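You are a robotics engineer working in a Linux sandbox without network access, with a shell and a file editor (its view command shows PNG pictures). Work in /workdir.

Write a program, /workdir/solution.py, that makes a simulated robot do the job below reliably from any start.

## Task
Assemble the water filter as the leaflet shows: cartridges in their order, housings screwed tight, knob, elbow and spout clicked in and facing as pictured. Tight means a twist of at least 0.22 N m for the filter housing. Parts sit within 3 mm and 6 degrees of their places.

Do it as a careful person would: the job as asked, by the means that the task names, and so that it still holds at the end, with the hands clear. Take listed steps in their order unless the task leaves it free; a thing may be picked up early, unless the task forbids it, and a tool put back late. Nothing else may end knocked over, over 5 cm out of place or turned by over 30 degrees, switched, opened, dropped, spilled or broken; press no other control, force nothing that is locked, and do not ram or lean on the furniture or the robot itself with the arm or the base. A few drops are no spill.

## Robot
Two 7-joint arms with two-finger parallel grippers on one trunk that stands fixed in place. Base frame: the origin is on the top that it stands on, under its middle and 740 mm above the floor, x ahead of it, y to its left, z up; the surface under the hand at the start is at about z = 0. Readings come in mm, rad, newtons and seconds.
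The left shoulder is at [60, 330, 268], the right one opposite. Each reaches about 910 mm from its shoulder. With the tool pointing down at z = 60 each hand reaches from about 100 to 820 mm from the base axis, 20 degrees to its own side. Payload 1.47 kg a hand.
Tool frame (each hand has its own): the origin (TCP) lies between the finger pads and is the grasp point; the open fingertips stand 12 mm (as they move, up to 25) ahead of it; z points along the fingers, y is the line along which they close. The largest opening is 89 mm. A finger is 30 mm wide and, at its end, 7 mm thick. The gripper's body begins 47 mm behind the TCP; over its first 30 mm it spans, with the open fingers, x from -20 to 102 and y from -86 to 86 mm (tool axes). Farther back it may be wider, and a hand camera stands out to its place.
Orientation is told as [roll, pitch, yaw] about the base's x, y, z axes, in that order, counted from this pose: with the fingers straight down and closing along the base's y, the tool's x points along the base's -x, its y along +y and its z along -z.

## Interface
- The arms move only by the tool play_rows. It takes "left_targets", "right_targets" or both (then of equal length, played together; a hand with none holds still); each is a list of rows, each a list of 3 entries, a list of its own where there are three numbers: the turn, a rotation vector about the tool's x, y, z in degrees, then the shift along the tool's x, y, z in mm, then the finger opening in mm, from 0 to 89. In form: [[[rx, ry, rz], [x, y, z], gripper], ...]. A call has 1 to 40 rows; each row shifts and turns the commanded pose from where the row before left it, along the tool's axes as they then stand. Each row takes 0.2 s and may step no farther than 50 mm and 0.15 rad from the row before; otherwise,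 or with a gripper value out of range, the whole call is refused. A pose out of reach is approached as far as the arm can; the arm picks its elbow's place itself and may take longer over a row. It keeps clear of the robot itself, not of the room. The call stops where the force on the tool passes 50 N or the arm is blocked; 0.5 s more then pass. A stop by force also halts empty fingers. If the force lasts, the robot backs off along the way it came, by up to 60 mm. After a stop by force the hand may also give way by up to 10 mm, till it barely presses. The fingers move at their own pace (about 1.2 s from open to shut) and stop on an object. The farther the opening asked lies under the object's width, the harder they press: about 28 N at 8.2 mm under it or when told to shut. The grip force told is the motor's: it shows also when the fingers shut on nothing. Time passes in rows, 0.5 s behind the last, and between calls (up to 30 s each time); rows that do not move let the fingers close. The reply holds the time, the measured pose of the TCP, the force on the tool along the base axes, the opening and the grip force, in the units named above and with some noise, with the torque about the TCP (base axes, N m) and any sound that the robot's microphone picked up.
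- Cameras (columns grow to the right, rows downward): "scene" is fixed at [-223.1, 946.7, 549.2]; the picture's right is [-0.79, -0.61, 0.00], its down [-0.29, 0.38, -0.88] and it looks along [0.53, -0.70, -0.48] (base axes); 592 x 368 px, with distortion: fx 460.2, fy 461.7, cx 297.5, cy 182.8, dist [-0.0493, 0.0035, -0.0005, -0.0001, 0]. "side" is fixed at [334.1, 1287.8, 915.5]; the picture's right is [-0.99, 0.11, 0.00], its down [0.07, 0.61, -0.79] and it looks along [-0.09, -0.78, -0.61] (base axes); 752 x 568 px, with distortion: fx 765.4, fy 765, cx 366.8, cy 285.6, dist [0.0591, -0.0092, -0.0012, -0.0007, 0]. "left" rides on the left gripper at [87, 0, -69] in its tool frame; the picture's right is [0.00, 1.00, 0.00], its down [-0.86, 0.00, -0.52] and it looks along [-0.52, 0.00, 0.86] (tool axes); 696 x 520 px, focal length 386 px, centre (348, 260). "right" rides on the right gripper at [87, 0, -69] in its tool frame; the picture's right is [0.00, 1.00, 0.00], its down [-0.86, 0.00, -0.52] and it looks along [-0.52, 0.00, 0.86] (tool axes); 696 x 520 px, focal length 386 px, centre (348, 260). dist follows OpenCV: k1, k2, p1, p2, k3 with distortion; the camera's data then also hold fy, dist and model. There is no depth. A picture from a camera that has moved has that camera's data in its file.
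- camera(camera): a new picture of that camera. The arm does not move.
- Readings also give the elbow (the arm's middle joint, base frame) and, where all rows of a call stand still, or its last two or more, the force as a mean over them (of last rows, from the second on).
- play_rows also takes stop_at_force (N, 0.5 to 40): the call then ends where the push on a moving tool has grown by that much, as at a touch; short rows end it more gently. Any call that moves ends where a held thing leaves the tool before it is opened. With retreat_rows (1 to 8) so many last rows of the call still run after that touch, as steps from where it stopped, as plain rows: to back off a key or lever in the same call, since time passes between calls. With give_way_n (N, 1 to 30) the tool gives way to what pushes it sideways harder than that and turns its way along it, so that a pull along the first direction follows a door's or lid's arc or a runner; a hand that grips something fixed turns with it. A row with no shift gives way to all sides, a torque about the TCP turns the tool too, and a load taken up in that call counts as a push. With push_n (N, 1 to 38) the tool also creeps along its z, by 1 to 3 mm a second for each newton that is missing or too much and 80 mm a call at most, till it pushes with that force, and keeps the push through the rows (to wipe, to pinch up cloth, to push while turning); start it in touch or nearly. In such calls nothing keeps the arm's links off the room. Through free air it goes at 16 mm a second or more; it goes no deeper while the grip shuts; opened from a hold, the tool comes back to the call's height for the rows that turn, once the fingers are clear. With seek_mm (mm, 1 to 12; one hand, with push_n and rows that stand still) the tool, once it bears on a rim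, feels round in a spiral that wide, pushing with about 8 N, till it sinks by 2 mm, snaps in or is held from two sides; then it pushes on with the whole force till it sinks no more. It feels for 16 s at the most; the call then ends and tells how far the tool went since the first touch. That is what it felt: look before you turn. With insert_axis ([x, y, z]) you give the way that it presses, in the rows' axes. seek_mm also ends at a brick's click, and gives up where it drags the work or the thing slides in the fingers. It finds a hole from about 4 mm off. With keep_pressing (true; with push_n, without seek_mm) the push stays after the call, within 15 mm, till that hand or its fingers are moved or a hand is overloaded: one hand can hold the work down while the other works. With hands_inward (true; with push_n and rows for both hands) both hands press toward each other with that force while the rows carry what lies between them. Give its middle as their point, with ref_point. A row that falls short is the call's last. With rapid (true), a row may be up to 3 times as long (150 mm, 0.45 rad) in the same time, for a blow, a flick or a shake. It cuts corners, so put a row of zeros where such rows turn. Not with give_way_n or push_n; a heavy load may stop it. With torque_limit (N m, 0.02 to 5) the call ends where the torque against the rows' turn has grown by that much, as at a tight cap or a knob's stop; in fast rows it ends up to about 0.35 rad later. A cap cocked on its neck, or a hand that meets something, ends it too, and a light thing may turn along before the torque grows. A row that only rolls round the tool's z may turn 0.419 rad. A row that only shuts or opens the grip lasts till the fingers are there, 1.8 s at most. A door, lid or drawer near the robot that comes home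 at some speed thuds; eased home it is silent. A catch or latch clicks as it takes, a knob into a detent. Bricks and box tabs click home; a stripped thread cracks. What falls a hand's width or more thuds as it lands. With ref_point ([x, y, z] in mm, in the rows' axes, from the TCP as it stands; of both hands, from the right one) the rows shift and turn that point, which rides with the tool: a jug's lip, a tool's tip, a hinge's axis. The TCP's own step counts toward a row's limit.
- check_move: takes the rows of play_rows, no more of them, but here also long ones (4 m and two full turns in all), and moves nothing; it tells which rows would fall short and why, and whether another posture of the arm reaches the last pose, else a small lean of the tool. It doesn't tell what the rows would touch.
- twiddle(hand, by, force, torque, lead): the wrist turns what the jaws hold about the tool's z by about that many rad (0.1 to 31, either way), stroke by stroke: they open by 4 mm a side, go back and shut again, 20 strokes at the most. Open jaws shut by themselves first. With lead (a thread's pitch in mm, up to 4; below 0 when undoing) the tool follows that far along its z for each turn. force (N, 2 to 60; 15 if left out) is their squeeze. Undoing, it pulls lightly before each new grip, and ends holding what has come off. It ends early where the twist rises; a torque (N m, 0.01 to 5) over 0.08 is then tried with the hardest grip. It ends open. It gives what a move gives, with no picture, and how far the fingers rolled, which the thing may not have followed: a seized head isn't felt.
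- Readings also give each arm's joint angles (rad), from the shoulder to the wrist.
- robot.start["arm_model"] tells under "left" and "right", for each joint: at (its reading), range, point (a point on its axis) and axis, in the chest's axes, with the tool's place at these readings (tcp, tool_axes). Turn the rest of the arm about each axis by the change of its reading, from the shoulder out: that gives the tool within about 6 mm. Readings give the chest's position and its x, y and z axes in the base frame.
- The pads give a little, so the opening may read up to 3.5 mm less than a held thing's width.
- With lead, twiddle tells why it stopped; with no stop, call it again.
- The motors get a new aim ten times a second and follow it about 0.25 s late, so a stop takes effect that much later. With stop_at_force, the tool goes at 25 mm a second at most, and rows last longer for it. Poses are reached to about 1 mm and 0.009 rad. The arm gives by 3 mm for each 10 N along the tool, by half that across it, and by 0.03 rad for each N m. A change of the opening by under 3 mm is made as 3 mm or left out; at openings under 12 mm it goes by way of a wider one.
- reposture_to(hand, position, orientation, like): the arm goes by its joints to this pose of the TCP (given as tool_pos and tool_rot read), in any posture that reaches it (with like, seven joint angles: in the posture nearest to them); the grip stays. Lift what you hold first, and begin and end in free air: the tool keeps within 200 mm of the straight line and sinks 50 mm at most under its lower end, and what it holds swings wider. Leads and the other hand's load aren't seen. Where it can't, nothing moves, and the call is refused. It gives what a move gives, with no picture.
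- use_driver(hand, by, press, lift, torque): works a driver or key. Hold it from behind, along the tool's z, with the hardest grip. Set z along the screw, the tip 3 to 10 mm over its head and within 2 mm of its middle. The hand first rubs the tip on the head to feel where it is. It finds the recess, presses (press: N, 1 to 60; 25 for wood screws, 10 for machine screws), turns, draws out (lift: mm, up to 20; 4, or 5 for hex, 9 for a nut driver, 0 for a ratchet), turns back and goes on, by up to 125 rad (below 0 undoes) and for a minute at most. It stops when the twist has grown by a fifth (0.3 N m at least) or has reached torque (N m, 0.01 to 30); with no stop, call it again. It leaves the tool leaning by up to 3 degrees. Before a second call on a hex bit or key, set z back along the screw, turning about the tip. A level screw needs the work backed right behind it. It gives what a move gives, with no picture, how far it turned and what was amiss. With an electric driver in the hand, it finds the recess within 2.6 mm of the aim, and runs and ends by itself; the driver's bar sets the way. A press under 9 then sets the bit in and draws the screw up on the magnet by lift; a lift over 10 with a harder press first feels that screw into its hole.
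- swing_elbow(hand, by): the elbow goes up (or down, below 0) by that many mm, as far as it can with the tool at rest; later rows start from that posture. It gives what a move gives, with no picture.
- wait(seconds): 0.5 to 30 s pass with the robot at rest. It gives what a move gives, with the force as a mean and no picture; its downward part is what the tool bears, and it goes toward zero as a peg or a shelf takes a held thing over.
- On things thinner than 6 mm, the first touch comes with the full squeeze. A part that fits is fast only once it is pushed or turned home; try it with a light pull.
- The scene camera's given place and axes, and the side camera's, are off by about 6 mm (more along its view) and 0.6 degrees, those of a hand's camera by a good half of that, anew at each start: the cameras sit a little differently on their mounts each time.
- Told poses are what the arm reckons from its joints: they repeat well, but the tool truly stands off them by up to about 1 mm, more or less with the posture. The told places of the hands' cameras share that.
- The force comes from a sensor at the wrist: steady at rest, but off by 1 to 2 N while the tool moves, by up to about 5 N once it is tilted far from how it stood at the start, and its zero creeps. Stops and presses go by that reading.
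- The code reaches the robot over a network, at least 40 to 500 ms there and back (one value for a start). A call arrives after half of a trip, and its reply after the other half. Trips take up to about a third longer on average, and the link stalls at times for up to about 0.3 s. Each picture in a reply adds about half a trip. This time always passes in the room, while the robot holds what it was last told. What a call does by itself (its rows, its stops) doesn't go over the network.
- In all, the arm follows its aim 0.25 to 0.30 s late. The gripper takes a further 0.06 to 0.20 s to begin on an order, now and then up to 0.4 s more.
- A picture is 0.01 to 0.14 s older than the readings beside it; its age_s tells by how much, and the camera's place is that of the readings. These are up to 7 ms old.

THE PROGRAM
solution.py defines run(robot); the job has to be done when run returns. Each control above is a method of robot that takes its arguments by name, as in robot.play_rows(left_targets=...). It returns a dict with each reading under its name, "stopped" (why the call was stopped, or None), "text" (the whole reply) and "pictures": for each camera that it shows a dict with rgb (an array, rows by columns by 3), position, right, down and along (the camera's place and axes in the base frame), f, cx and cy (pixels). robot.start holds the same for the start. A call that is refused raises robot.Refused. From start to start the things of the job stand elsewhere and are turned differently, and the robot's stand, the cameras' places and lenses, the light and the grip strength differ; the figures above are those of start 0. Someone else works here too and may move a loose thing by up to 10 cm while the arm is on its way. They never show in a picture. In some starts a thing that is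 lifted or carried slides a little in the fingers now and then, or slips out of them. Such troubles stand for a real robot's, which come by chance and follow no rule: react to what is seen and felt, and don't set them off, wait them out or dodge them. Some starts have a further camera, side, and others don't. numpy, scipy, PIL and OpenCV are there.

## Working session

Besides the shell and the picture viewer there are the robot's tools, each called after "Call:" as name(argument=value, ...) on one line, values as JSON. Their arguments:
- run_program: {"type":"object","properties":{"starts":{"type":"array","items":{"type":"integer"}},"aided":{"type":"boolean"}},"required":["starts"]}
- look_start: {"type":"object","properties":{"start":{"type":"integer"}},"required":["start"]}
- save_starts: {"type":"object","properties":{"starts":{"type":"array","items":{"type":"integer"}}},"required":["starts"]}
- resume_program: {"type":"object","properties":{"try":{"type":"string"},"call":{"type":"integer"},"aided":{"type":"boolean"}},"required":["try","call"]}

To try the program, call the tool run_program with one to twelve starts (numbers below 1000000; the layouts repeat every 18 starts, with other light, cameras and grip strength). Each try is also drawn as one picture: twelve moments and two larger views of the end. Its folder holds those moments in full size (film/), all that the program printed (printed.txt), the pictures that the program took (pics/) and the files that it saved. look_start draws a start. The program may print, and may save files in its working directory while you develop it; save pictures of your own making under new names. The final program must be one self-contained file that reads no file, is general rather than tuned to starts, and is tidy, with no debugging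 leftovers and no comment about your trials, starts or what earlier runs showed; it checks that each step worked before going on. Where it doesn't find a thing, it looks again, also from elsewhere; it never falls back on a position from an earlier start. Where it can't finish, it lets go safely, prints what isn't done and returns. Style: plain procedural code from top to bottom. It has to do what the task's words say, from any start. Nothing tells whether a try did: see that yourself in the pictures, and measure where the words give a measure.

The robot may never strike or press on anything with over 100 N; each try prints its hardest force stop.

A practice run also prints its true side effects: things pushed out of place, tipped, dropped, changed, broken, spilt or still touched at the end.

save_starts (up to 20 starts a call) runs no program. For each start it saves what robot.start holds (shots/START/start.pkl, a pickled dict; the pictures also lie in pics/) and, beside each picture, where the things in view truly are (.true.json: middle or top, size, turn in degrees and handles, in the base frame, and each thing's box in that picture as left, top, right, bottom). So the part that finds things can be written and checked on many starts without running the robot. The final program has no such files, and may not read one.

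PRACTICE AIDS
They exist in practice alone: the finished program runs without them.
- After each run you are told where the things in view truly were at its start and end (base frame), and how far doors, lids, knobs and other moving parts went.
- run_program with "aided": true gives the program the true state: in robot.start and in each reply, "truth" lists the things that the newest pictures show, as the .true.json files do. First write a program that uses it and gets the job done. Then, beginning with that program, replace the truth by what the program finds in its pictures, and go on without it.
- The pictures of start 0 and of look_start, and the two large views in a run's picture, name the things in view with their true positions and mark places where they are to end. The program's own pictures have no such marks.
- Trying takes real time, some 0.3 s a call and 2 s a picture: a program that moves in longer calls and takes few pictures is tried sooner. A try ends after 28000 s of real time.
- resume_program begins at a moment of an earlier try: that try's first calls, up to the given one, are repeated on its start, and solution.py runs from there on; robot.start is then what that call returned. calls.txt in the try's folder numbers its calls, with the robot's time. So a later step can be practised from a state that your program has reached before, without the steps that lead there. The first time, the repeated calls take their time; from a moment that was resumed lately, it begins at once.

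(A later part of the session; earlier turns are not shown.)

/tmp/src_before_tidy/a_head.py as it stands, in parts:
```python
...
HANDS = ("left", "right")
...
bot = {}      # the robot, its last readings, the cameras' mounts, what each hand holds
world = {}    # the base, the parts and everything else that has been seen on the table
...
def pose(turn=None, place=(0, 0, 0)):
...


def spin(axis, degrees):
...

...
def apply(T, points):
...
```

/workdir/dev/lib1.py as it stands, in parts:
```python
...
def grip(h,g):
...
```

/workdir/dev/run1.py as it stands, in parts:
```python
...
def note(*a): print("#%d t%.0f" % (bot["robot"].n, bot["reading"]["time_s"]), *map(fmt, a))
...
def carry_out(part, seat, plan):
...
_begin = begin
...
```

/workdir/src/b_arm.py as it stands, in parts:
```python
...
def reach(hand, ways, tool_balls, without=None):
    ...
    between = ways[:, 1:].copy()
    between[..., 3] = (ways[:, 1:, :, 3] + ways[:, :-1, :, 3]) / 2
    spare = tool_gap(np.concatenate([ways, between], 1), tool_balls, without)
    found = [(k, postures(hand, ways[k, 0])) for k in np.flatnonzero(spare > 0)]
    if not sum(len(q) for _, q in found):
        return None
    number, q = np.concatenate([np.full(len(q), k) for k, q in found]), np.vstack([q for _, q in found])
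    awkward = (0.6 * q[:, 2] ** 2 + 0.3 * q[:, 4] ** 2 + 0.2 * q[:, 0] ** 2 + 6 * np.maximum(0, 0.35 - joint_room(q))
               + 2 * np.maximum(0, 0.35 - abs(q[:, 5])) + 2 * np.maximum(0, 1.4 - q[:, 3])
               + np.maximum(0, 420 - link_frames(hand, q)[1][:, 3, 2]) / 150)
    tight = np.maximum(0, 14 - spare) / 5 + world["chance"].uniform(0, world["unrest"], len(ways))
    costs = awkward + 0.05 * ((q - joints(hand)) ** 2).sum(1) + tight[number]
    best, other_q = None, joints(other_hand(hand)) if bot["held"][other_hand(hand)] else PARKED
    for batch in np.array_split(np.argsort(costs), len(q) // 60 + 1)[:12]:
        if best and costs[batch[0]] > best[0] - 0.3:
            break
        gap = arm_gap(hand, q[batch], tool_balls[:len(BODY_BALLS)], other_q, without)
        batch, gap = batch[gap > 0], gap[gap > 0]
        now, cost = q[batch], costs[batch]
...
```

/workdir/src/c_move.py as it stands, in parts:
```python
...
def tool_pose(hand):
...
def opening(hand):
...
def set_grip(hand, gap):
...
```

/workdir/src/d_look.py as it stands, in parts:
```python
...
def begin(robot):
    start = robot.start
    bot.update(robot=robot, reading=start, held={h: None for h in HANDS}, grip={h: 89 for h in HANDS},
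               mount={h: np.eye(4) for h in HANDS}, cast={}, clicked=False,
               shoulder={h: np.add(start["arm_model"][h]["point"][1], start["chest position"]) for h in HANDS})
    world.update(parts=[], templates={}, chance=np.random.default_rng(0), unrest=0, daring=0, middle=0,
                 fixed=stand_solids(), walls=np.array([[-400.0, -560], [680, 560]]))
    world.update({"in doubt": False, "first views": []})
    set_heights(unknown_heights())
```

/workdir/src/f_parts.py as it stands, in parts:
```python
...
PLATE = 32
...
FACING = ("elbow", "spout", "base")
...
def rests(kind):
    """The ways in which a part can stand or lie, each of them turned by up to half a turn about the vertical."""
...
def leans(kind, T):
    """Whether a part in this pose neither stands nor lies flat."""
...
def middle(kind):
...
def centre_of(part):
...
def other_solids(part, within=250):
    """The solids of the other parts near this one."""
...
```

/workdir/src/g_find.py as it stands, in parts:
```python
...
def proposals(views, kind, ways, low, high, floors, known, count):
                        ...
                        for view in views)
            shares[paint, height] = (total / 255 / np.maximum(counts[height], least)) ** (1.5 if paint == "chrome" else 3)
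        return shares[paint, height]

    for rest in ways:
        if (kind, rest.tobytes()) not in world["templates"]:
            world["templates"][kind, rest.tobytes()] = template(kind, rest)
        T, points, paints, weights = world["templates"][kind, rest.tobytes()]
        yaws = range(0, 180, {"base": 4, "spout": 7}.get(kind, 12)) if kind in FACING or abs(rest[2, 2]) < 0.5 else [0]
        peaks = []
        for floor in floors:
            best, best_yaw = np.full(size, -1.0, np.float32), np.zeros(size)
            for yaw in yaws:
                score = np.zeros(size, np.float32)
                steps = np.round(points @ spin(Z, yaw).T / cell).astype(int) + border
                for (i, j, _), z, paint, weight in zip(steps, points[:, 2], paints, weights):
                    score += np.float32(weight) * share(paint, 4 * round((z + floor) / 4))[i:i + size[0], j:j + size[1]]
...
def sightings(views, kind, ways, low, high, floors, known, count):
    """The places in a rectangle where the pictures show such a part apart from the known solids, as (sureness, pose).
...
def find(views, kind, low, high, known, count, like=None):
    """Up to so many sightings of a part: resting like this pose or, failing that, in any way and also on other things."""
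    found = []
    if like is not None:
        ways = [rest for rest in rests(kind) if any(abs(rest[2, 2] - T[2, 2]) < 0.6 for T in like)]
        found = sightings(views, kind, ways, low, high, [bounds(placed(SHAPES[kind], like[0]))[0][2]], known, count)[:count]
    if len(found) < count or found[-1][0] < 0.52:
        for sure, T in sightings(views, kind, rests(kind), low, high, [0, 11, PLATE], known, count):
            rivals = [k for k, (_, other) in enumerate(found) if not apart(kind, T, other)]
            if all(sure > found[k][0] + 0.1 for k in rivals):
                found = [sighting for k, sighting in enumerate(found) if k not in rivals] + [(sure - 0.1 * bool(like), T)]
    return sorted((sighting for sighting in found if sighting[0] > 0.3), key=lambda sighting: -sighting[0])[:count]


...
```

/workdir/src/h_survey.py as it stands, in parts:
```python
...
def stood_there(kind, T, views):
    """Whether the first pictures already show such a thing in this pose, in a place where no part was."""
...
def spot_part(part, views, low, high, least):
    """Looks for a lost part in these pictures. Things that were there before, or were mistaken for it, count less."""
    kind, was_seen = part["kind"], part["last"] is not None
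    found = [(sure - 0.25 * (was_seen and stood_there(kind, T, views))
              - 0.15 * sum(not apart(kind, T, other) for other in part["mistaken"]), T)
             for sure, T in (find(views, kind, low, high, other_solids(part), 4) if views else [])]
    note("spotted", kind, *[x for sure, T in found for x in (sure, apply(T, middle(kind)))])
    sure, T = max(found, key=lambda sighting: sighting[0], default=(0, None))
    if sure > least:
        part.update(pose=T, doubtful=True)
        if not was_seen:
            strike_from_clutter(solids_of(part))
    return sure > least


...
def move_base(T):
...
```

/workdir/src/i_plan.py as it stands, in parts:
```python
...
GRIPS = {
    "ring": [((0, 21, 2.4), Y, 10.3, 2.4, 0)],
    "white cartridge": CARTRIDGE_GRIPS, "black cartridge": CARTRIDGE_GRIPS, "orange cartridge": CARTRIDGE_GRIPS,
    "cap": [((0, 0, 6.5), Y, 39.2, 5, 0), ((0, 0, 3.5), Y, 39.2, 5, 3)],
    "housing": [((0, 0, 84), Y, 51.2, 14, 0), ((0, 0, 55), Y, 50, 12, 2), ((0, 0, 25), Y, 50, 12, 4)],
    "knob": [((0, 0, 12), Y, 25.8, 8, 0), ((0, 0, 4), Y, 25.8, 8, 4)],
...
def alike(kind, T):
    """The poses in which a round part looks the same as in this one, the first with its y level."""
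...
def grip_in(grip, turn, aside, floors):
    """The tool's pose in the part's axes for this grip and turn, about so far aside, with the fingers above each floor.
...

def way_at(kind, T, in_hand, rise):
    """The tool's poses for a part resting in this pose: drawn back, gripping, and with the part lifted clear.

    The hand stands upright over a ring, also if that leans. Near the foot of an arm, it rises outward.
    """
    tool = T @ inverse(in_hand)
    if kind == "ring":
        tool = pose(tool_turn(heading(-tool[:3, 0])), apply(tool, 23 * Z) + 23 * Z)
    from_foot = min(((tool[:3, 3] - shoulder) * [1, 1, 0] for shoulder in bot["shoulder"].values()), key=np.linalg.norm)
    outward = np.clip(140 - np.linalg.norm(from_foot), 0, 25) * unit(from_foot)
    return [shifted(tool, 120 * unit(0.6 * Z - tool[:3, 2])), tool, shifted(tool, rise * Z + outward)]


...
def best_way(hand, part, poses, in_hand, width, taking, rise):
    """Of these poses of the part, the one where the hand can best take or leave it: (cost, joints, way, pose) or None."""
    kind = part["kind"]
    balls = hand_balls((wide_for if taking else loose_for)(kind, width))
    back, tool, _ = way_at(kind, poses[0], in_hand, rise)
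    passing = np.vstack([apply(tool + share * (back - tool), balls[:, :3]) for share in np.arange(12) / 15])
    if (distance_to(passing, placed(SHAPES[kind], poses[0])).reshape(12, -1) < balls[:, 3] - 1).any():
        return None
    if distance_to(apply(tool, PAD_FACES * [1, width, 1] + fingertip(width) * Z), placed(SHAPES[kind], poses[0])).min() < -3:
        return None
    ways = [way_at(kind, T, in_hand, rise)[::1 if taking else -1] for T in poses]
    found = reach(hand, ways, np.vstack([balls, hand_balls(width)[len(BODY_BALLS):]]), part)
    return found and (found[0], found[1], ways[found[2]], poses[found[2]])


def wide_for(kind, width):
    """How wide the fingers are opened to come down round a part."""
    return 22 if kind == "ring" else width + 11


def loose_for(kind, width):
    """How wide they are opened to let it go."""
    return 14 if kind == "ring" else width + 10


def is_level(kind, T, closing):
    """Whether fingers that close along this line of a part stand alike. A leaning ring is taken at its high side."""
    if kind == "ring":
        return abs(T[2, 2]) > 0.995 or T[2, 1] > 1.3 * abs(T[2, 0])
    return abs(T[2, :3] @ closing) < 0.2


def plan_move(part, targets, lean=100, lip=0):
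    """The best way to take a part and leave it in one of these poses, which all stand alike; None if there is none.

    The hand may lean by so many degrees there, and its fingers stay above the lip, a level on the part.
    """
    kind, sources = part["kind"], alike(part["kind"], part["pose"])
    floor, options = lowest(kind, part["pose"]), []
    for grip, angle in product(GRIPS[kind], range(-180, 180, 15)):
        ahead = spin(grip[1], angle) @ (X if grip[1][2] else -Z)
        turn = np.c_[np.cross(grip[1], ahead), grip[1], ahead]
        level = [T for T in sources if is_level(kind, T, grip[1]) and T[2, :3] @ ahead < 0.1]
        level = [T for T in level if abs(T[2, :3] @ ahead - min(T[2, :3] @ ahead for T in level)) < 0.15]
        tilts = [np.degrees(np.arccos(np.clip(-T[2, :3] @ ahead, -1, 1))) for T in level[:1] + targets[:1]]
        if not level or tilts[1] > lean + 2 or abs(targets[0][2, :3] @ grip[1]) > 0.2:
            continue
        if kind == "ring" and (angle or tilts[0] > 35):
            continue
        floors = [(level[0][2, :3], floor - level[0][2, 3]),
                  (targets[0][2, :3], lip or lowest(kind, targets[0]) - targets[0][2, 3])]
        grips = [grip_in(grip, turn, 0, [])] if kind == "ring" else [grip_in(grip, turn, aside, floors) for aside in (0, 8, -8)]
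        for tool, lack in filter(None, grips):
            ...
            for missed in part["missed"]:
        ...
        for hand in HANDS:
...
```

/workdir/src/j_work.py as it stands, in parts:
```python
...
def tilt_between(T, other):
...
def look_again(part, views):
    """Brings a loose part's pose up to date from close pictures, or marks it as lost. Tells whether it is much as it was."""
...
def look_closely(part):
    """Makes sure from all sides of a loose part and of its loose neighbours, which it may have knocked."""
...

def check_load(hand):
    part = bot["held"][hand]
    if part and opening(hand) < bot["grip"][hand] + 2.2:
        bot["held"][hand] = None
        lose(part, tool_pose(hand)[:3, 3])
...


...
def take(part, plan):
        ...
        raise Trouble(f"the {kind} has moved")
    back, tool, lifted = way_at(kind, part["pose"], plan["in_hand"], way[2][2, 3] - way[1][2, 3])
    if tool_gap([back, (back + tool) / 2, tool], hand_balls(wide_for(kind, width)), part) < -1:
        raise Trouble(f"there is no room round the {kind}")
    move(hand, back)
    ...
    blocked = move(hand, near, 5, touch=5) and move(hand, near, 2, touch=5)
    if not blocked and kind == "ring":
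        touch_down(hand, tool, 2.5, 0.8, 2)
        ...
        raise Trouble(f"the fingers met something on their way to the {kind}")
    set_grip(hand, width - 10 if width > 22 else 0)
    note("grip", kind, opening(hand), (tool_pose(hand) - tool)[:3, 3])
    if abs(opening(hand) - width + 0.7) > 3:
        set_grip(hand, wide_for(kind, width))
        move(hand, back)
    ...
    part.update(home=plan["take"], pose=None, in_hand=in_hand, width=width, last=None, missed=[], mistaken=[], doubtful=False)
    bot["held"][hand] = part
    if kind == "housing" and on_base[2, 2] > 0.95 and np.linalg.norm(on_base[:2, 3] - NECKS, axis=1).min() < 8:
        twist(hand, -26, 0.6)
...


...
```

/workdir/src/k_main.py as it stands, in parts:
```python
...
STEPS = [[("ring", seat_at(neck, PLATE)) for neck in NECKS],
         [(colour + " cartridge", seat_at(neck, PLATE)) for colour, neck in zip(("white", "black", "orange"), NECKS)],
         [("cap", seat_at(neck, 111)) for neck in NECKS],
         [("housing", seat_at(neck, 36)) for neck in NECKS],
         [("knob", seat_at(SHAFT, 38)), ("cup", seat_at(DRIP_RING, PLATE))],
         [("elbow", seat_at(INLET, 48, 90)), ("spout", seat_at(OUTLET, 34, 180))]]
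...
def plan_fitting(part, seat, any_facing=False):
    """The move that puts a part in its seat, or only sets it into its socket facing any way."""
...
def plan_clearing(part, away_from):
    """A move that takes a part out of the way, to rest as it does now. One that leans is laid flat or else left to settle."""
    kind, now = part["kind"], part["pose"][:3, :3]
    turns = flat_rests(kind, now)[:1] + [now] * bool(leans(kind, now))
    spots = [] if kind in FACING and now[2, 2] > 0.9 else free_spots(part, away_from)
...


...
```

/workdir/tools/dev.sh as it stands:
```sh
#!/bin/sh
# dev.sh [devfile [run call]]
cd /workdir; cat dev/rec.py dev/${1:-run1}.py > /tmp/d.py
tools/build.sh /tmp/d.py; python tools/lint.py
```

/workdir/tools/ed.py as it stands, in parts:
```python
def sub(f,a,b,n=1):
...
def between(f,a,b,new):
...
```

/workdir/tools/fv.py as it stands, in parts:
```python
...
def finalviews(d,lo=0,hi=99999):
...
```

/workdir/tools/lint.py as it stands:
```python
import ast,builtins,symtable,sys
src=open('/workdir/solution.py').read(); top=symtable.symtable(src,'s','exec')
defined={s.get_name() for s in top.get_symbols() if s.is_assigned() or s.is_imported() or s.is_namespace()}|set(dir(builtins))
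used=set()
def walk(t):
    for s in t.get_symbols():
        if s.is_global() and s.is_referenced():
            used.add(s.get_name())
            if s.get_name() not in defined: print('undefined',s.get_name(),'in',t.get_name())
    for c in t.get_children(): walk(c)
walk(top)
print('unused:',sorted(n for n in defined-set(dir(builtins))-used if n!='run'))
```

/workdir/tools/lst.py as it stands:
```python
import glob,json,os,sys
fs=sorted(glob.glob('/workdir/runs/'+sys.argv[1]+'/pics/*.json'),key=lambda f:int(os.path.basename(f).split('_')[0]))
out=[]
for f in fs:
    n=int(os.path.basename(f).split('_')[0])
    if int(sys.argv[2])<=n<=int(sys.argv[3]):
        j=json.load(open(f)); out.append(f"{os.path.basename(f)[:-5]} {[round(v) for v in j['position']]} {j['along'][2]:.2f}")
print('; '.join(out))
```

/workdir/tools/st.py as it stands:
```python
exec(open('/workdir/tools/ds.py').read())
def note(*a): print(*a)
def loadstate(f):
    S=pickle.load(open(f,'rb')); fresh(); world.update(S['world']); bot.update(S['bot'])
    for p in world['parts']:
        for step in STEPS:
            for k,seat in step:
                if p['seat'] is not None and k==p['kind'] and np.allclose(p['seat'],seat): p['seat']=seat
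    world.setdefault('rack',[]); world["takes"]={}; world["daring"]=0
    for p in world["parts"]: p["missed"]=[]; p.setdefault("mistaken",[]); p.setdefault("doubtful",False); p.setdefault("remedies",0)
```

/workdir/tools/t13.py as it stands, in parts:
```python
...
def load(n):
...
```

```bash
cd /workdir && cp -r src src_042 && cat > /tmp/e1.py <<'E'
exec(open('/workdir/tools/ed.py').read())
# postures that failed
sub('b_arm','''               + 2 * np.maximum(0, 0.35 - abs(q[:, 5])) + 2 * np.maximum(0, 1.4 - q[:, 3])
''','''               + 2 * np.maximum(0, 0.35 - abs(q[:, 5])) + 2 * np.maximum(0, 1.4 - q[:, 3])
               + sum(2 * (abs(q - tried).max(1) < 0.4) for tried in world["tried postures"])
''')
sub('d_look','''world.update({"in doubt": False, "first views": []})''','''world.update({"in doubt": False, "first views": [], "tried postures": []})''')
sub('j_work','''    back, tool, lifted = way_at(kind, part["pose"], plan["in_hand"], way[2][2, 3] - way[1][2, 3])
''','''    back, tool, lifted = way_at(kind, part["pose"], plan["in_hand"], width, way[2][2, 3] - way[1][2, 3])
    world["tried postures"].append(q)
''')
sub('j_work','''    if not blocked and kind == "ring":''','''    if not blocked and by_its_wall(kind, width):''')
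sub('j_work','''    bot["held"][hand] = part
    if kind == "housing" and''','''    bot["held"][hand], world["tried postures"] = part, []
    if kind == "housing" and''')
# a grip across a leaning ring
sub('i_plan','''"ring": [((0, 21, 2.4), Y, 10.3, 2.4, 0)],''','''"ring": [((0, 21, 2.4), Y, 10.3, 2.4, 0), ((0, 0, 2.4), Y, 52.2, 6, 4)],''')
sub('i_plan','''def way_at(kind, T, in_hand, rise):''','''def by_its_wall(kind, width):
    """Whether this is the grip on a ring's wall. The one across its whole width is only for lifting it off where it leans."""
    return kind == "ring" and width < 22


def way_at(kind, T, in_hand, width, rise):''')
sub('i_plan','''The hand stands upright over a ring, also if that leans.''','''The hand stands upright over a ring's wall, also if that leans.''')
sub('i_plan','''    if kind == "ring":
        tool = pose(tool_turn''','''    if by_its_wall(kind, width):
        tool = pose(tool_turn''')
sub('i_plan','way_at(kind, poses[0], in_hand, rise)','way_at(kind, poses[0], in_hand, width, rise)')
sub('i_plan','way_at(kind, T, in_hand, rise)[::','way_at(kind, T, in_hand, width, rise)[::')
sub('i_plan','return 22 if kind == "ring" else','return 22 if by_its_wall(kind, width) else')
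sub('i_plan','return 14 if kind == "ring" else','return 14 if by_its_wall(kind, width) else')
between('i_plan','def is_level(','def plan_move(','''def is_level(T, closing, on_wall):
    """Whether fingers that close along this line of a part stand alike. A leaning ring's wall is taken at its high side."""
    if on_wall:
        return abs(T[2, 2]) > 0.995 or T[2, 1] > 1.3 * abs(T[2, 0])
    return abs(T[2, :3] @ closing) < 0.2


''')
sub('i_plan','''        turn = np.c_[np.cross(grip[1], ahead), grip[1], ahead]
        level = [T for T in sources if is_level(kind, T, grip[1]) and''','''        turn, on_wall = np.c_[np.cross(grip[1], ahead), grip[1], ahead], by_its_wall(kind, grip[2])
        level = [T for T in sources if is_level(T, grip[1], on_wall) and''')
sub('i_plan','''        if kind == "ring" and (angle or tilts[0] > 35):''','''        if on_wall and (angle or tilts[0] > 35):''')
sub('i_plan','''[grip_in(grip, turn, 0, [])] if kind == "ring" else''','''[grip_in(grip, turn, 0, [])] if on_wall else''')
# finding it
sub('g_find','''if kind in FACING or abs(rest[2, 2]) < 0.5 else [0]''','''if kind in FACING or abs(rest[2, 2]) < 0.99 else [0]''')
sub('g_find','''        for sure, T in sightings(views, kind, rests(kind), low, high, [0, 11, PLATE], known, count):''','''        ways = [spin(Y, tilt) for tilt in range(-75, 76, 15)] if kind == "ring" else rests(kind)
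        for sure, T in sightings(views, kind, ways, low, high, [0, 11, PLATE], known, count):''')
E
cat tools/ed.py; python3 /tmp/e1.py; grep -n 'way_at\|is_level' src/*.py | cut -c1-150; cat dev/run1.py; cat dev/rec.py; cat tools/build.sh
```

```text
def sub(f,a,b,n=1):
    f='/workdir/src/'+f+'.py'; s=open(f).read(); assert s.count(a)==n,(f,a,s.count(a)); open(f,'w').write(s.replace(a,b))
def between(f,a,b,new):
    f='/workdir/src/'+f+'.py'; s=open(f).read(); i=s.index(a); j=s.index(b,i) if b else len(s); open(f,'w').write(s[:i]+new+s[j:])
src/i_plan.py:61:def way_at(kind, T, in_hand, width, rise):
src/i_plan.py:84:    back, tool, _ = way_at(kind, poses[0], in_hand, width, rise)
src/i_plan.py:90:    ways = [way_at(kind, T, in_hand, width, rise)[::1 if taking else -1] for T in poses]
src/i_plan.py:105:def is_level(T, closing, on_wall):
src/i_plan.py:122:        level = [T for T in sources if is_level(T, grip[1], on_wall) and T[2, :3] @ ahead < 0.1]
src/j_work.py:77:    back, tool, lifted = way_at(kind, part["pose"], plan["in_hand"], width, way[2][2, 3] - way[1][2, 3])
MOST_TROUBLES = 6

def fmt(a):
    if isinstance(a, np.ndarray): return "[" + " ".join("%.1f" % x for x in a.ravel()) + "]"
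    if isinstance(a, (float, np.floating)): return "%.2f" % a
    return str(a)
def note(*a): print("#%d t%.0f" % (bot["robot"].n, bot["reading"]["time_s"]), *map(fmt, a))
def dump(name):
    pickle.dump({"world": {k: v for k, v in world.items() if k not in ("templates", "first views", "takes")},
                 "bot": {k: v for k, v in bot.items() if k not in ("robot", "reading")}}, open(name, "wb"))
_carry_out = carry_out
def carry_out(part, seat, plan):
    w, l = plan["take"][2][1], plan["leave"][2][1]
    LOG["tag"] = part["kind"]
    bot["aim"] = {h: tool_pose(h) for h in HANDS}; dump("state_%d.pkl" % bot["robot"].n) if DUMP else 0
    note("== MOVE", part["kind"], plan["hand"], plan["end"], plan["cost"], "lean %.0f>%.0f" % tuple(np.degrees(np.arccos(np.clip(-x[2, 2], -1, 1))) for x in (w, l)),
         centre_of(part), "->", plan["leave"][3][:3, 3])
    return _carry_out(part, seat, plan)
_survey = survey
def survey():
    LOG["tag"] = "survey"
    _survey()

DUMP = True
_begin = begin
def begin(robot):
    if robot.start["time_s"] < 1: return _begin(robot)
    import glob, os, re
    found = []
    for f in sorted(glob.glob("/workdir/runs/*/printed.txt")):
        for n, t in re.findall(r"^#(\d+) t(\d+) == MOVE", open(f).read(), re.M):
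            g = os.path.dirname(f) + "/state_%s.pkl" % n
            if abs(int(t) - robot.start["time_s"]) < 40 and os.path.exists(g):
                S = pickle.load(open(g, "rb"))
                found.append((round(sum(np.linalg.norm(S["bot"]["aim"][h][:3, 3] - robot.start[h + "_tool_pos"]) for h in HANDS) / 5), abs(int(t) - robot.start["time_s"]), -len(found), g, int(n), S))
    d, _, _, g, robot.n, S = min(found)
    print("resuming", g, d)
    world.update(S["world"], templates={}); bot.update(S["bot"], robot=robot, reading=robot.start)
    for p in world["parts"]:
        for step in STEPS:
            for k, seat in step:
                if p["seat"] is not None and k == p["kind"] and np.allclose(p["seat"][:2, 3], seat[:2, 3]): p["seat"] = seat
    world["first views"] = []; world.setdefault("laid out", []); bot.setdefault("clicked", False)
    world.setdefault("rack", []); world.setdefault("in doubt", False)
    move_base(world["base"]["pose"])
    play("left", still())
    globals()["survey"] = lambda: None
_run = run
def run(robot):
    try:
        _run(Spy(robot))
    except Exception:
        import traceback; traceback.print_exc(file=sys.stdout)
    note("END")
    print(" " * 3000)
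_advance = advance
def advance(kind, seat):
    k = next(k for k, step in enumerate(STEPS) if open_seats(step))
    if INSPECT and k != LOG.setdefault("step", k):
        LOG["step"] = k; LOG["tag"] = "inspect"; note("== INSPECT"); views = inspect()
        for step in STEPS[k:k + 1]:
            for kk, st in step:
                note("EMPTY"); is_seated({"kind": kk, "pose": None}, shifted(st, (kk in ("housing", *CLICKING)) * FITS[kk][1] * Z), views)
    return _advance(kind, seat)
INSPECT = False


# ================================================================ dev only
import pickle, time, sys
np.set_printoptions(precision=1, suppress=True, linewidth=200)
LOG = {"views": [], "truth": []}
_snap = snap
class Spy:
    def __init__(s, r): s.r = r; s.n = 0; s.start = r.start; s.Refused = r.Refused; s.truth = r.start.get("truth", [])
    def __getattr__(s, k):
        f = getattr(s.r, k)
        def g(**kw):
            try: out = f(**kw)
            except s.r.Refused as e:
                if k != 'reposture_to': print('  REFUSED', k, str(e)[:200])
                raise
            s.n += 1
            if k == 'camera': s.truth = out.get("truth", [])
            return out
        return g
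def snap(hand):
    v = _snap(hand)
    v["call"] = bot["robot"].n
    LOG["views"].append({**{k: x for k, x in v.items() if k != "rgb"}, "truth": bot["robot"].truth, "tag": LOG.get("tag")})
    pickle.dump(LOG, open("log.pkl", "wb"))
    return v
#!/bin/sh
# build.sh [dev file]: joins the pieces into solution.py
cd /workdir
cat src/[a-z]_*.py $1 > solution.py
```

```bash
cd /workdir && cat > /tmp/e2.py <<'E'
exec(open('/workdir/tools/ed.py').read())
sub('i_plan','x','x',open('/workdir/src/i_plan.py').read().count('x'))
sub('k_main','''    kind, now = part["kind"], part["pose"][:3, :3]
''','''    kind, now = part["kind"], alike(part["kind"], part["pose"])[0][:3, :3]
''')
E
python3 /tmp/e2.py; (cat dev/run1.py; cat <<'E'
begin = _begin
del STEPS[1:]
E
) > dev/run2.py; tools/dev.sh run2
```

```text
unused: ['time']
```

Call:
resume_program(try="043_start186", call=163)

```text
start 186: the program ran to its end; ended at 1533 s after 774 calls; force stops 0; side effects: none; picture: runs/045_start186/film.png
truly, at the start (base frame, mm): filter base middle [322.0, 6.0, 29.0], turned -93.0 degrees; sealing ring middle [156.0, 373.0, 13.0], turned 84.0 degrees; sediment cartridge middle [40.0, 162.0, 43.0], turned -22.0 degrees; cartridge cap middle [429.0, 325.0, 6.0], turned 21.0 degrees; sealing ring middle [239.0, 364.0, 13.0], turned 84.0 degrees; carbon cartridge middle [401.0, 460.0, 43.0], turned 155.0 degrees; cartridge cap middle [195.0, 230.0, 6.0], turned 51.0 degrees; sealing ring middle [321.0, 355.0, 13.0], turned 84.0 degrees; mineral cartridge middle [468.0, 175.0, 43.0], turned 99.0 degrees; cartridge cap middle [485.0, 60.0, 6.0], turned 27.0 degrees; drip cup middle [101.0, -70.0, 10.0], turned 43.0 degrees; filter housing middle [539.0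, -237.0, 26.0], turned 88.0 degrees; filter housing middle [170.0, 104.0, 26.0], turned -98.0 degrees; filter housing middle [480.0, -49.0, 26.0], turned -86.0 degrees; filter spout middle [359.0, -282.0, 88.0], turned -98.0 degrees; inlet elbow middle [181.0, -88.0, 8.0], turned -26.0 degrees
truly, at the end (base frame, mm): filter base middle [322.0, 6.0, 29.0], turned -93.0 degrees; sealing ring middle [347.0, 105.0, 39.0], turned -168.0 degrees; sediment cartridge middle [40.0, 162.0, 43.0], turned -22.0 degrees; cartridge cap middle [429.0, 325.0, 6.0], turned 21.0 degrees; sealing ring middle [343.0, 22.0, 34.0], turned -109.0 degrees; carbon cartridge middle [401.0, 460.0, 43.0], turned 155.0 degrees; cartridge cap middle [195.0, 230.0, 6.0], turned 51.0 degrees; sealing ring middle [347.0, 104.0, 34.0], turned 8.0 degrees; mineral cartridge middle [468.0, 175.0, 43.0], turned 99.0 degrees; cartridge cap middle [485.0, 60.0, 6.0], turned 27.0 degrees; drip cup middle [101.0, -70.0, 10.0], turned 43.0 degrees; filter housing middle [539.0, -237.0, 26.0], turned 88.0 degrees; filter housing middle [170.0, 104.0, 26.0], turned -98.0 degrees; filter housing middle [480.0, -49.0, 26.0], turned -86.0 degrees; filter spout middle [359.0, -282.0, 88.0], turned -98.0 degrees; inlet elbow middle [181.0, -88.0, 8.0], turned -26.0 degrees
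```

```bash
cd /workdir; cut -c1-170 runs/045_start186/printed.txt | grep -v "found [a-qs-z]" | head -90
```

```text
#73 t397 calibrated left 0.81 [322.2 6.7 0.0] -2.53
#73 t397 calibrated right 0.83 [322.5 6.5 0.0] -2.59
#73 t397 found ring 0.69 [341.2 -35.8 48.0]
#73 t397 found ring 0 None
#73 t397 found ring 0 None
#73 t397 == MOVE ring right seat 6.17 lean 0>0 [341.2 -35.8 48.0] -> [347.0 105.5 51.0]
#76 t427 look_again ring 1 0.80 [-0.2 0.0 -0.6] 0.42
#80 t438 grip ring 9.20 [1.3 -1.9 -0.4]
#84 t445 in hand ring 0.02 0.54 [-0.3 0.2 -0.7] [30.3 -0.9 -0.0]
#84 t445 aim ring [-0.1 -0.3 -0.1] [-10.8 -2.6 -2.7]
the ring has slid too far in the fingers
#91 t457 in hand ring 0.40 0.56 [1.1 1.0 -4.1] [1.3 -1.0 0.5]
#95 t466 put down ring [0.1 0.1 24.3]
#110 t491 look_again ring 3 0.19 [1.0 0.6 -2.7] 1.02
#110 t491 look_again ring 3 0.98 [-0.0 -0.0 -0.0] 0.06
#110 t491 == MOVE ring right seat 7.80 lean 0>0 [163.0 -197.1 2.6] -> [346.9 105.1 50.9]
#114 t501 look_again ring 1 0.99 [0.1 -0.4 0.1] 0.07
#118 t512 grip ring 10.00 [0.1 0.1 -0.1]
#125 t524 in hand ring 0.72 0.72 [-0.3 -0.5 0.3] [-0.5 -0.5 -0.2]
#125 t524 aim ring [-0.3 0.1 -0.1] [-0.9 -0.3 -0.6]
#128 t528 in hand ring 0.72 0.72 [-0.0 -0.1 -0.0] [-0.1 0.1 -0.0]
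#128 t528 aim ring [-0.3 0.2 -0.1] [-1.0 -0.4 -0.5]
#132 t534   felt 0 [0.0 0.0 0.0] [-0.6 -1.0 -1.7]
#139 t543 ring? 1 0.76 0.54
#178 t598 spotted ring 0.47 [254.2 590.5 1.5] 0.43 [356.4 590.7 1.9] 0.39 [305.1 560.8 3.5] 0.33 [253.1 645.9 9.3]
#191 t621 look_again ring 4 0.34 [0.4 -0.3 -0.3] 2.12
the ring is not where it was
#206 t646 ring? 4 0.66 0.42
#206 t646 ring? 4 0.54 0.29
#245 t698 spotted ring 0.48 [305.2 561.2 1.5] 0.43 [254.5 590.7 1.4] 0.42 [356.8 591.2 1.4] 0.36 [326.1 652.3 24.7]
#258 t721 look_again ring 4 0.39 [-0.2 0.0 -0.8] 1.43
#258 t721 look_again ring 4 0.39 [0.0 0.0 -0.0] 0.14
#258 t721 == MOVE ring left seat 4.60 lean 0>0 [305.0 561.2 0.6] -> [339.4 -58.0 50.5]
#261 t732 look_again ring 1 0.28 [-0.2 0.3 0.0] 0.59
the ring is not where it was
#276 t754 ring? 4 0.61 0.43
#276 t754 ring? 4 0.54 0.28
#276 t754 ring? 4 -0.10 0.00
#286 t768 spotted ring 0.06 [305.2 561.3 0.8]
#325 t825 spotted ring 0.14 [305.4 561.1 1.3] 0.13 [253.9 590.5 1.0] 0.10 [356.3 590.5 0.9]
#363 t881 spotted ring 0.43 [254.0 590.7 1.2] 0.42 [305.2 561.4 2.1] 0.39 [356.8 587.9 7.9] 0.32 [362.0 611.6 26.1]
#376 t903 look_again ring 4 0.33 [0.1 0.1 -0.2] 2.23
the ring is not where it was
#391 t923 ring? 4 0.69 0.42
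#391 t923 ring? 4 0.57 0.28
#391 t923 ring? 4 -0.10 0.00
#413 t952 spotted ring 0.09 [253.9 649.4 0.7] -0.08 [254.3 590.5 1.1] 0.07 [305.2 561.0 1.2]
#452 t1016 spotted ring 0.09 [253.9 649.4 0.7] -0.07 [254.0 591.0 0.7] 0.07 [356.6 591.2 0.6]
#492 t1078 spotted ring 0.45 [305.0 562.0 2.0] 0.30 [252.1 587.7 8.0] 0.39 [273.9 655.3 23.6] 0.33 [252.3 644.3 8.4]
#505 t1101 look_again ring 4 0.33 [0.4 -0.6 0.1] 0.06
the ring is not where it was
#517 t1118 ring? 4 0.64 0.44
#517 t1118 ring? 4 0.52 0.27
#517 t1118 ring? 4 -0.10 0.00
#542 t1158 spotted ring -0.02 [305.0 561.1 0.4] -0.06 [254.0 590.8 0.9] 0.05 [356.1 590.2 0.6]
#581 t1215 spotted ring -0.05 [254.0 590.7 0.9] 0.08 [356.5 591.5 -0.3] -0.10 [305.3 560.3 4.8]
#621 t1278 spotted ring 0.47 [356.1 591.0 2.4] 0.22 [306.3 562.4 1.1] 0.19 [254.6 592.0 1.4] 0.31 [355.6 648.2 1.4]
#635 t1308 look_again ring 4 0.33 [-0.3 -0.4 -0.2] 0.16
the ring is not where it was
#649 t1333 ring? 4 0.61 0.44
#649 t1333 ring? 4 0.55 0.28
#649 t1333 ring? 4 -0.10 0.00
#672 t1366 spotted ring 0.10 [356.4 649.4 0.7] -0.09 [305.0 561.0 0.8]
#711 t1425 spotted ring -0.03 [356.4 590.9 0.3] 0.10 [356.4 649.6 0.7] -0.07 [305.2 561.0 0.9] 0.05 [305.6 679.0 0.3]
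#750 t1490 spotted ring 0.39 [304.5 560.9 1.9] 0.27 [355.9 590.4 2.4] 0.23 [253.1 587.8 8.0]
#763 t1512 look_again ring 4 0.37 [0.5 0.4 -0.8] 1.72
#763 t1512 look_again ring 4 0.37 [-0.0 0.0 -0.0] 0.13
#763 t1512 == MOVE ring left seat 5.54 lean 0>0 [305.1 561.3 1.1] -> [339.3 -58.1 50.6]
#767 t1526 look_again ring 1 0.27 [-0.1 0.3 -0.2] 1.69
the ring is not where it was
Not in place: ring
#770 t1532 END
                                                                                                                                                                          
```

```bash
cd /workdir && cp dev/final_042.py solution.py && diff <(cat src_042/*.py) <(cat src/*.py) | grep -c '^[<>]'; ls runs/045_start186 | head; python3 tools/lst.py 045_start186 0 260 | cut -c1-1500
```

```text
52
calls.txt
film
film.png
log.pkl
pics
printed.txt
solution.py
state_110.pkl
state_258.pkl
state_73.pkl
195_left [442, 127, 310] -0.84; 199_right [370, -130, 425] -1.00; 203_left [370, 131, 431] -1.00; 207_left [370, 390, 430] -1.00; 210_left [174, 143, 430] -1.00; 213_left [654, 143, 430] -1.00; 216_left [175, 408, 430] -1.00; 221_left [655, 408, 430] -1.00; 226_left [325, 168, 341] -0.88; 229_left [325, 8, 381] -1.00; 232_left [325, 8, 340] -1.00; 237_left [326, 8, 380] -1.00; 241_right [176, -127, 424] -1.00; 244_right [655, -127, 425] -1.00; 247_right [415, -392, 425] -1.00; 251_right [175, -392, 424] -1.00; 254_right [655, -392, 425] -1.00; 260_right [326, -149, 335] -0.88
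```

```bash
cd /workdir && cat > tools/t60.py <<'E'
exec(open('/workdir/tools/fv.py').read())
loadstate('/workdir/runs/045_start186/state_73.pkl'); world["tried postures"]=[]; world["templates"]={}
rings=[p for p in world['parts'] if p['kind']=='ring']
for p,(k,seat) in zip(rings[1:],STEPS[0][:2]): p['seat']=seat; p['pose']=world['base']['pose']@seat
r=rings[0]; r['pose']=None
V=finalviews('043_start186',209,215); t=time.time()
last=np.array([318,-56.]); F=find(V,'ring',last-220,last+220,other_solids(r),4)
for s,T in F: print('%.2f'%s,apply(T,middle('ring')),'tilt %.0f'%tilt_between(T,np.eye(4)))
print('t',time.time()-t)
r['pose']=F[0][1]; C=finalviews('043_start186',196,205)
print(look_again(r,C),look_again(r,C),centre_of(r),tilt_between(r['pose'],np.eye(4)))
bot['reading'].update({h+'_tool_rot':[0,0,0] for h in HANDS}); t=time.time()
print('fit',bool(plan_fitting(r,STEPS[0][2][1])),time.time()-t)
p=plan_clearing(r,[centre_of(r)]); print('clear',p and (p['hand'],p['width'],p['cost'],p['take'][2][1][:3,3],p['take'][2][1][:3,2],p['leave'][2][1][:3,3],p['leave'][2][1][:3,2]),time.time()-t)
E
timeout 150 python3 tools/t60.py 2>&1 | tail -20; python3 tools/crop.py 045_start186 338,-50,46 130 2.0 195 229 232 237
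```

```text
0.82 [335.   -69.92  45.22] tilt 29
t 1.5042588710784912
look_again ring 4 0.6971080669710806 [ 0.09 -0.31 -0.36] 1.5467071582548426
look_again ring 4 0.6990881458966566 [-0.01 -0.01 -0.01] 0.035221071595525864
True True [335.08 -70.23  44.85] 28.052789514794007
fit False 0.028462648391723633
clear ('right', 52.2, np.float64(8.022628145125308), array([336.93, -65.67,  60.98]), array([-0.11, -0.27, -0.96]), array([ 159.22, -199.62,   30.08]), array([-0.18, -0.23, -0.96])) 0.886986494064331
```

View /workdir/view/a.png

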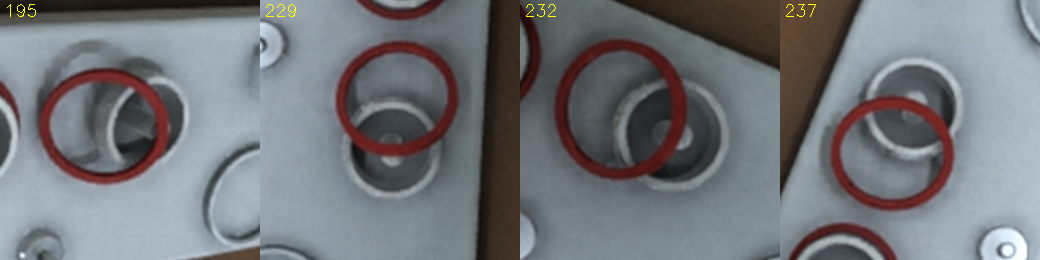

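```bash
cd /workdir && (cat dev/run1.py; cat <<'E'
del STEPS[1:]
MOST_TROUBLES = 2
DUMP = False
def begin(robot):
    _begin(robot)
    S = pickle.load(open("/workdir/runs/045_start186/state_73.pkl", "rb"))
    world.update(S["world"], templates={}, takes={}); bot.update(S["bot"], robot=robot, reading=robot.start)
    rings = [p for p in world["parts"] if p["kind"] == "ring"]
    for p, (k, seat) in zip(rings[1:], STEPS[0][:2]): p["seat"] = seat
    move_base(world["base"]["pose"])
    globals()["survey"] = lambda: None
    r = rings[0]; r["doubtful"] = True
    globals()["search"] = lambda part: 1 / 0
    look_closely(r)
    note("tilt", tilt_between(r["pose"], np.eye(4)))
    grips = GRIPS["ring"]; GRIPS["ring"] = grips[1:]
    plan = plan_clearing(r, [centre_of(r)]); GRIPS["ring"] = grips; world["takes"] = {}
    try:
        carry_out(r, None, plan)
    except Trouble as t:
        print(t, opening(plan["hand"])); snap(plan["hand"]); raise SystemError
_snap2 = snap
def snap(hand):
    if bot["robot"].n > 100: raise SystemError
    return _snap2(hand)
E
) > dev/run3.py; tools/dev.sh run3
```

```text
unused: ['time']
```

Call:
resume_program(try="043_start186", call=163)

```text
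start 186: the program ran to its end; ended at 336 s after 25 calls; force stops 0; side effects: none; picture: runs/046_start186/film.png
truly, at the start (base frame, mm): filter base middle [322.0, 6.0, 29.0], turned -93.0 degrees; sealing ring middle [156.0, 373.0, 13.0], turned 84.0 degrees; sediment cartridge middle [40.0, 162.0, 43.0], turned -22.0 degrees; cartridge cap middle [429.0, 325.0, 6.0], turned 21.0 degrees; sealing ring middle [239.0, 364.0, 13.0], turned 84.0 degrees; carbon cartridge middle [401.0, 460.0, 43.0], turned 155.0 degrees; cartridge cap middle [195.0, 230.0, 6.0], turned 51.0 degrees; sealing ring middle [321.0, 355.0, 13.0], turned 84.0 degrees; mineral cartridge middle [468.0, 175.0, 43.0], turned 99.0 degrees; cartridge cap middle [485.0, 60.0, 6.0], turned 27.0 degrees; drip cup middle [101.0, -70.0, 10.0], turned 43.0 degrees; filter housing middle [539.0, -237.0, 26.0], turned 88.0 degrees; filter housing middle [170.0, 104.0, 26.0], turned -98.0 degrees; filter housing middle [480.0, -49.0, 26.0], turned -86.0 degrees; filter spout middle [359.0, -282.0, 88.0], turned -98.0 degrees; inlet elbow middle [181.0, -88.0, 8.0], turned -26.0 degrees
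truly, at the end (base frame, mm): filter base middle [322.0, 6.0, 29.0], turned -93.0 degrees; sealing ring middle [339.0, -35.0, 48.0], turned -122.0 degrees; sediment cartridge middle [40.0, 162.0, 43.0], turned -22.0 degrees; cartridge cap middle [429.0, 325.0, 6.0], turned 21.0 degrees; sealing ring middle [343.0, 22.0, 34.0], turned -109.0 degrees; carbon cartridge middle [401.0, 460.0, 43.0], turned 155.0 degrees; cartridge cap middle [195.0, 230.0, 6.0], turned 51.0 degrees; sealing ring middle [347.0, 104.0, 34.0], turned 8.0 degrees; mineral cartridge middle [468.0, 175.0, 43.0], turned 99.0 degrees; cartridge cap middle [485.0, 60.0, 6.0], turned 27.0 degrees; drip cup middle [101.0, -70.0, 10.0], turned 43.0 degrees; filter housing middle [539.0, -237.0, 26.0], turned 88.0 degrees; filter housing middle [170.0, 104.0, 26.0], turned -98.0 degrees; filter housing middle [480.0, -49.0, 26.0], turned -86.0 degrees; filter spout middle [359.0, -282.0, 88.0], turned -98.0 degrees; inlet elbow middle [181.0, -88.0, 8.0], turned -26.0 degrees
```

```bash
cd /workdir && cp dev/final_042.py solution.py; cut -c1-170 runs/046_start186/printed.txt | head -60
```

```text
#12 t313 look_again ring 4 0.73 [-0.5 0.4 -0.6] 1.02
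#12 t313 look_again ring 4 0.73 [-0.0 -0.0 -0.0] 0.03
#12 t313 tilt 34.84
#12 t313 == MOVE ring right table 11.23 lean 21>20 [340.7 -35.4 47.4] -> [116.7 -184.8 14.5]
#18 t323 look_again ring 1 0.87 [0.5 -0.6 -0.2] 1.44
#22 t333 grip ring 43.20 [-2.0 0.8 -0.3]
the fingers did not close on the ring 63.6
Traceback (most recent call last):
  File "solution.py", line 2385, in begin
    carry_out(r, None, plan)
    ~~~~~~~~~^^^^^^^^^^^^^^^
  File "solution.py", line 2319, in carry_out
    return _carry_out(part, seat, plan)
  File "solution.py", line 2064, in carry_out
    take(part, plan)
    ~~~~^^^^^^^^^^^^
  File "solution.py", line 1644, in take
    raise Trouble(f"the fingers did not close on the {kind}")
<run_path>.Trouble: the fingers did not close on the ring

During handling of the above exception, another exception occurred:

Traceback (most recent call last):
  File "solution.py", line 2352, in run
    _run(Spy(robot))
    ~~~~^^^^^^^^^^^^
  File "solution.py", line 2261, in run
    begin(robot)
    ~~~~~^^^^^^^
  File "solution.py", line 2387, in begin
    print(t, opening(plan["hand"])); snap(plan["hand"]); raise SystemError
                                                         ^^^^^^^^^^^^^^^^^
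SystemError
#25 t336 END
                                                                                                                                                                          
```

```bash
cd /workdir && cat > /tmp/e3.py <<'E'
exec(open('/workdir/tools/ed.py').read())
sub('j_work','''def check_load(hand):
    part = bot["held"][hand]
    if part and opening(hand) < bot["grip"][hand] + 2.2:
''','''def has_hold(hand, kind):
    """Whether the part is between the fingers. A ring that is taken across its width gives, and shows only by the force."""
    if kind == "ring" and bot["grip"][hand] > 0:
        return bot["reading"][hand + "_gripper_force"] > 1.2
    return opening(hand) >= bot["grip"][hand] + 2.2


def check_load(hand):
    part = bot["held"][hand]
    if part and not has_hold(hand, part["kind"]):
''')
sub('j_work','''    note("grip", kind, opening(hand), (tool_pose(hand) - tool)[:3, 3])
    if abs(opening(hand) - width + 0.7) > 3:
''','''    note("grip", kind, opening(hand), bot["reading"][hand + "_gripper_force"], (tool_pose(hand) - tool)[:3, 3])
    gives = kind == "ring" and not by_its_wall(kind, width)
    if not has_hold(hand, kind) or not gives and abs(opening(hand) - width + 0.7) > 3:
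''')
sub('h_survey','''    """Looks for a lost part in these pictures. Things that were there before, or were mistaken for it, count less."""
    kind, was_seen = part["kind"], part["last"] is not None
    found = [(sure - 0.25 * (was_seen and stood_there(kind, T, views))''','''    """Looks for a lost part in these pictures. Things that were there before, or were mistaken for it, count less."""
    kind, was_seen = part["kind"], part["last"] is not None
    found = [(sure - 0.25 * (was_seen and stood_there(kind, T, views))''')
E
python3 /tmp/e3.py; cat >> dev/run3.py <<'E'
_cl = check_load
def check_load(hand):
    note("load", opening(hand), bot["grip"][hand], bot["reading"][hand + "_gripper_force"]); _cl(hand)
_lg = let_go
def let_go(hand, T):
    _lg(hand, T); note("open", opening(hand), bot["grip"][hand], bot["reading"][hand + "_gripper_force"])
E
tools/dev.sh run3
```

```text
unused: ['time']
```

Call:
resume_program(try="043_start186", call=163)

```text
start 186: the program ran to its end; ended at 338 s after 25 calls; force stops 0; side effects: none; picture: runs/047_start186/film.png
truly, at the start (base frame, mm): filter base middle [322.0, 6.0, 29.0], turned -93.0 degrees; sealing ring middle [156.0, 373.0, 13.0], turned 84.0 degrees; sediment cartridge middle [40.0, 162.0, 43.0], turned -22.0 degrees; cartridge cap middle [429.0, 325.0, 6.0], turned 21.0 degrees; sealing ring middle [239.0, 364.0, 13.0], turned 84.0 degrees; carbon cartridge middle [401.0, 460.0, 43.0], turned 155.0 degrees; cartridge cap middle [195.0, 230.0, 6.0], turned 51.0 degrees; sealing ring middle [321.0, 355.0, 13.0], turned 84.0 degrees; mineral cartridge middle [468.0, 175.0, 43.0], turned 99.0 degrees; cartridge cap middle [485.0, 60.0, 6.0], turned 27.0 degrees; drip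 cup middle [101.0, -70.0, 10.0], turned 43.0 degrees; filter housing middle [539.0, -237.0, 26.0], turned 88.0 degrees; filter housing middle [170.0, 104.0, 26.0], turned -98.0 degrees; filter housing middle [480.0, -49.0, 26.0], turned -86.0 degrees; filter spout middle [359.0, -282.0, 88.0], turned -98.0 degrees; inlet elbow middle [181.0, -88.0, 8.0], turned -26.0 degrees
truly, at the end (base frame, mm): filter base middle [322.0, 6.0, 29.0], turned -93.0 degrees; sealing ring middle [345.0, -38.0, 48.0], turned -115.0 degrees; sediment cartridge middle [40.0, 162.0, 43.0], turned -22.0 degrees; cartridge cap middle [429.0, 325.0, 6.0], turned 21.0 degrees; sealing ring middle [343.0, 22.0, 34.0], turned -109.0 degrees; carbon cartridge middle [401.0, 460.0, 43.0], turned 155.0 degrees; cartridge cap middle [195.0, 230.0, 6.0], turned 51.0 degrees; sealing ring middle [347.0, 104.0, 34.0], turned 8.0 degrees; mineral cartridge middle [468.0, 175.0, 43.0], turned 99.0 degrees; cartridge cap middle [485.0, 60.0, 6.0], turned 27.0 degrees; drip cup middle [101.0, -70.0, 10.0], turned 43.0 degrees; filter housing middle [539.0, -237.0, 26.0], turned 88.0 degrees; filter housing middle [170.0, 104.0, 26.0], turned -98.0 degrees; filter housing middle [480.0, -49.0, 26.0], turned -86.0 degrees; filter spout middle [359.0, -282.0, 88.0], turned -98.0 degrees; inlet elbow middle [181.0, -88.0, 8.0], turned -26.0 degrees
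```

```bash
cd /workdir && cp dev/final_042.py solution.py; cut -c1-170 runs/047_start186/printed.txt | head -60
```

```text
#12 t313 look_again ring 4 0.70 [-0.4 0.5 -0.2] 0.92
#12 t313 look_again ring 4 0.70 [0.0 0.0 0.0] 0.08
#12 t313 tilt 34.95
#12 t313 == MOVE ring right table 10.80 lean 21>20 [340.8 -35.3 47.8] -> [116.7 -184.8 14.5]
#18 t325 look_again ring 1 0.88 [0.3 -0.5 -0.4] 1.40
#22 t334 grip ring 43.20 2.70 [-1.6 0.9 0.3]
#24 t338 load 42.00 42.20 0.10
the ring slipped out of the right hand 42.0
Traceback (most recent call last):
  File "solution.py", line 2393, in begin
    carry_out(r, None, plan)
    ~~~~~~~~~^^^^^^^^^^^^^^^
  File "solution.py", line 2327, in carry_out
    return _carry_out(part, seat, plan)
  File "solution.py", line 2072, in carry_out
    take(part, plan)
    ~~~~^^^^^^^^^^^^
  File "solution.py", line 1662, in take
    check_load(hand)
    ~~~~~~~~~~^^^^^^
  File "solution.py", line 2402, in check_load
    note("load", opening(hand), bot["grip"][hand], bot["reading"][hand + "_gripper_force"]); _cl(hand)
                                                                                             ~~~^^^^^^
  File "solution.py", line 1612, in check_load
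    raise Trouble(f"the {part['kind']} slipped out of the {hand} hand")
<run_path>.Trouble: the ring slipped out of the right hand

During handling of the above exception, another exception occurred:

Traceback (most recent call last):
  File "solution.py", line 2360, in run
    _run(Spy(robot))
    ~~~~^^^^^^^^^^^^
  File "solution.py", line 2269, in run
    begin(robot)
    ~~~~~^^^^^^^
  File "solution.py", line 2395, in begin
    print(t, opening(plan["hand"])); snap(plan["hand"]); raise SystemError
                                                         ^^^^^^^^^^^^^^^^^
SystemError
#25 t338 END
                                                                                                                                                                          
```

```bash
cd /workdir && cat > /tmp/e4.py <<'E'
exec(open('/workdir/tools/ed.py').read())
sub('j_work','''    set_grip(hand, width - 10 if width > 22 else 0)
''','''    gives = kind == "ring" and not by_its_wall(kind, width)
    set_grip(hand, width - (22 if gives else 10) if width > 22 else 0)
''')
sub('j_work','''    gives = kind == "ring" and not by_its_wall(kind, width)
    if not has_hold''','''    if not has_hold''')
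sub('i_plan','((0, 0, 2.4), Y, 52.2, 6, 4)','((0, 0, 2.4), Y, 52.2, 10, 4)')
E
python3 /tmp/e4.py; cat >> dev/run3.py <<'E'
_nu = nudge
def nudge(hand, by, step=30, touch=None):
    if bot["held"][hand] and bot["robot"].n < 26: snap(hand)
    r = _nu(hand, by, step, touch); note("nudged", opening(hand), bot["reading"][hand + "_gripper_force"], np.array(bot["reading"][hand + "_ft_force"]))
    if bot["held"][hand] and bot["robot"].n < 28: snap(hand)
    return r
E
tools/dev.sh run3
```

```text
unused: ['time']
```

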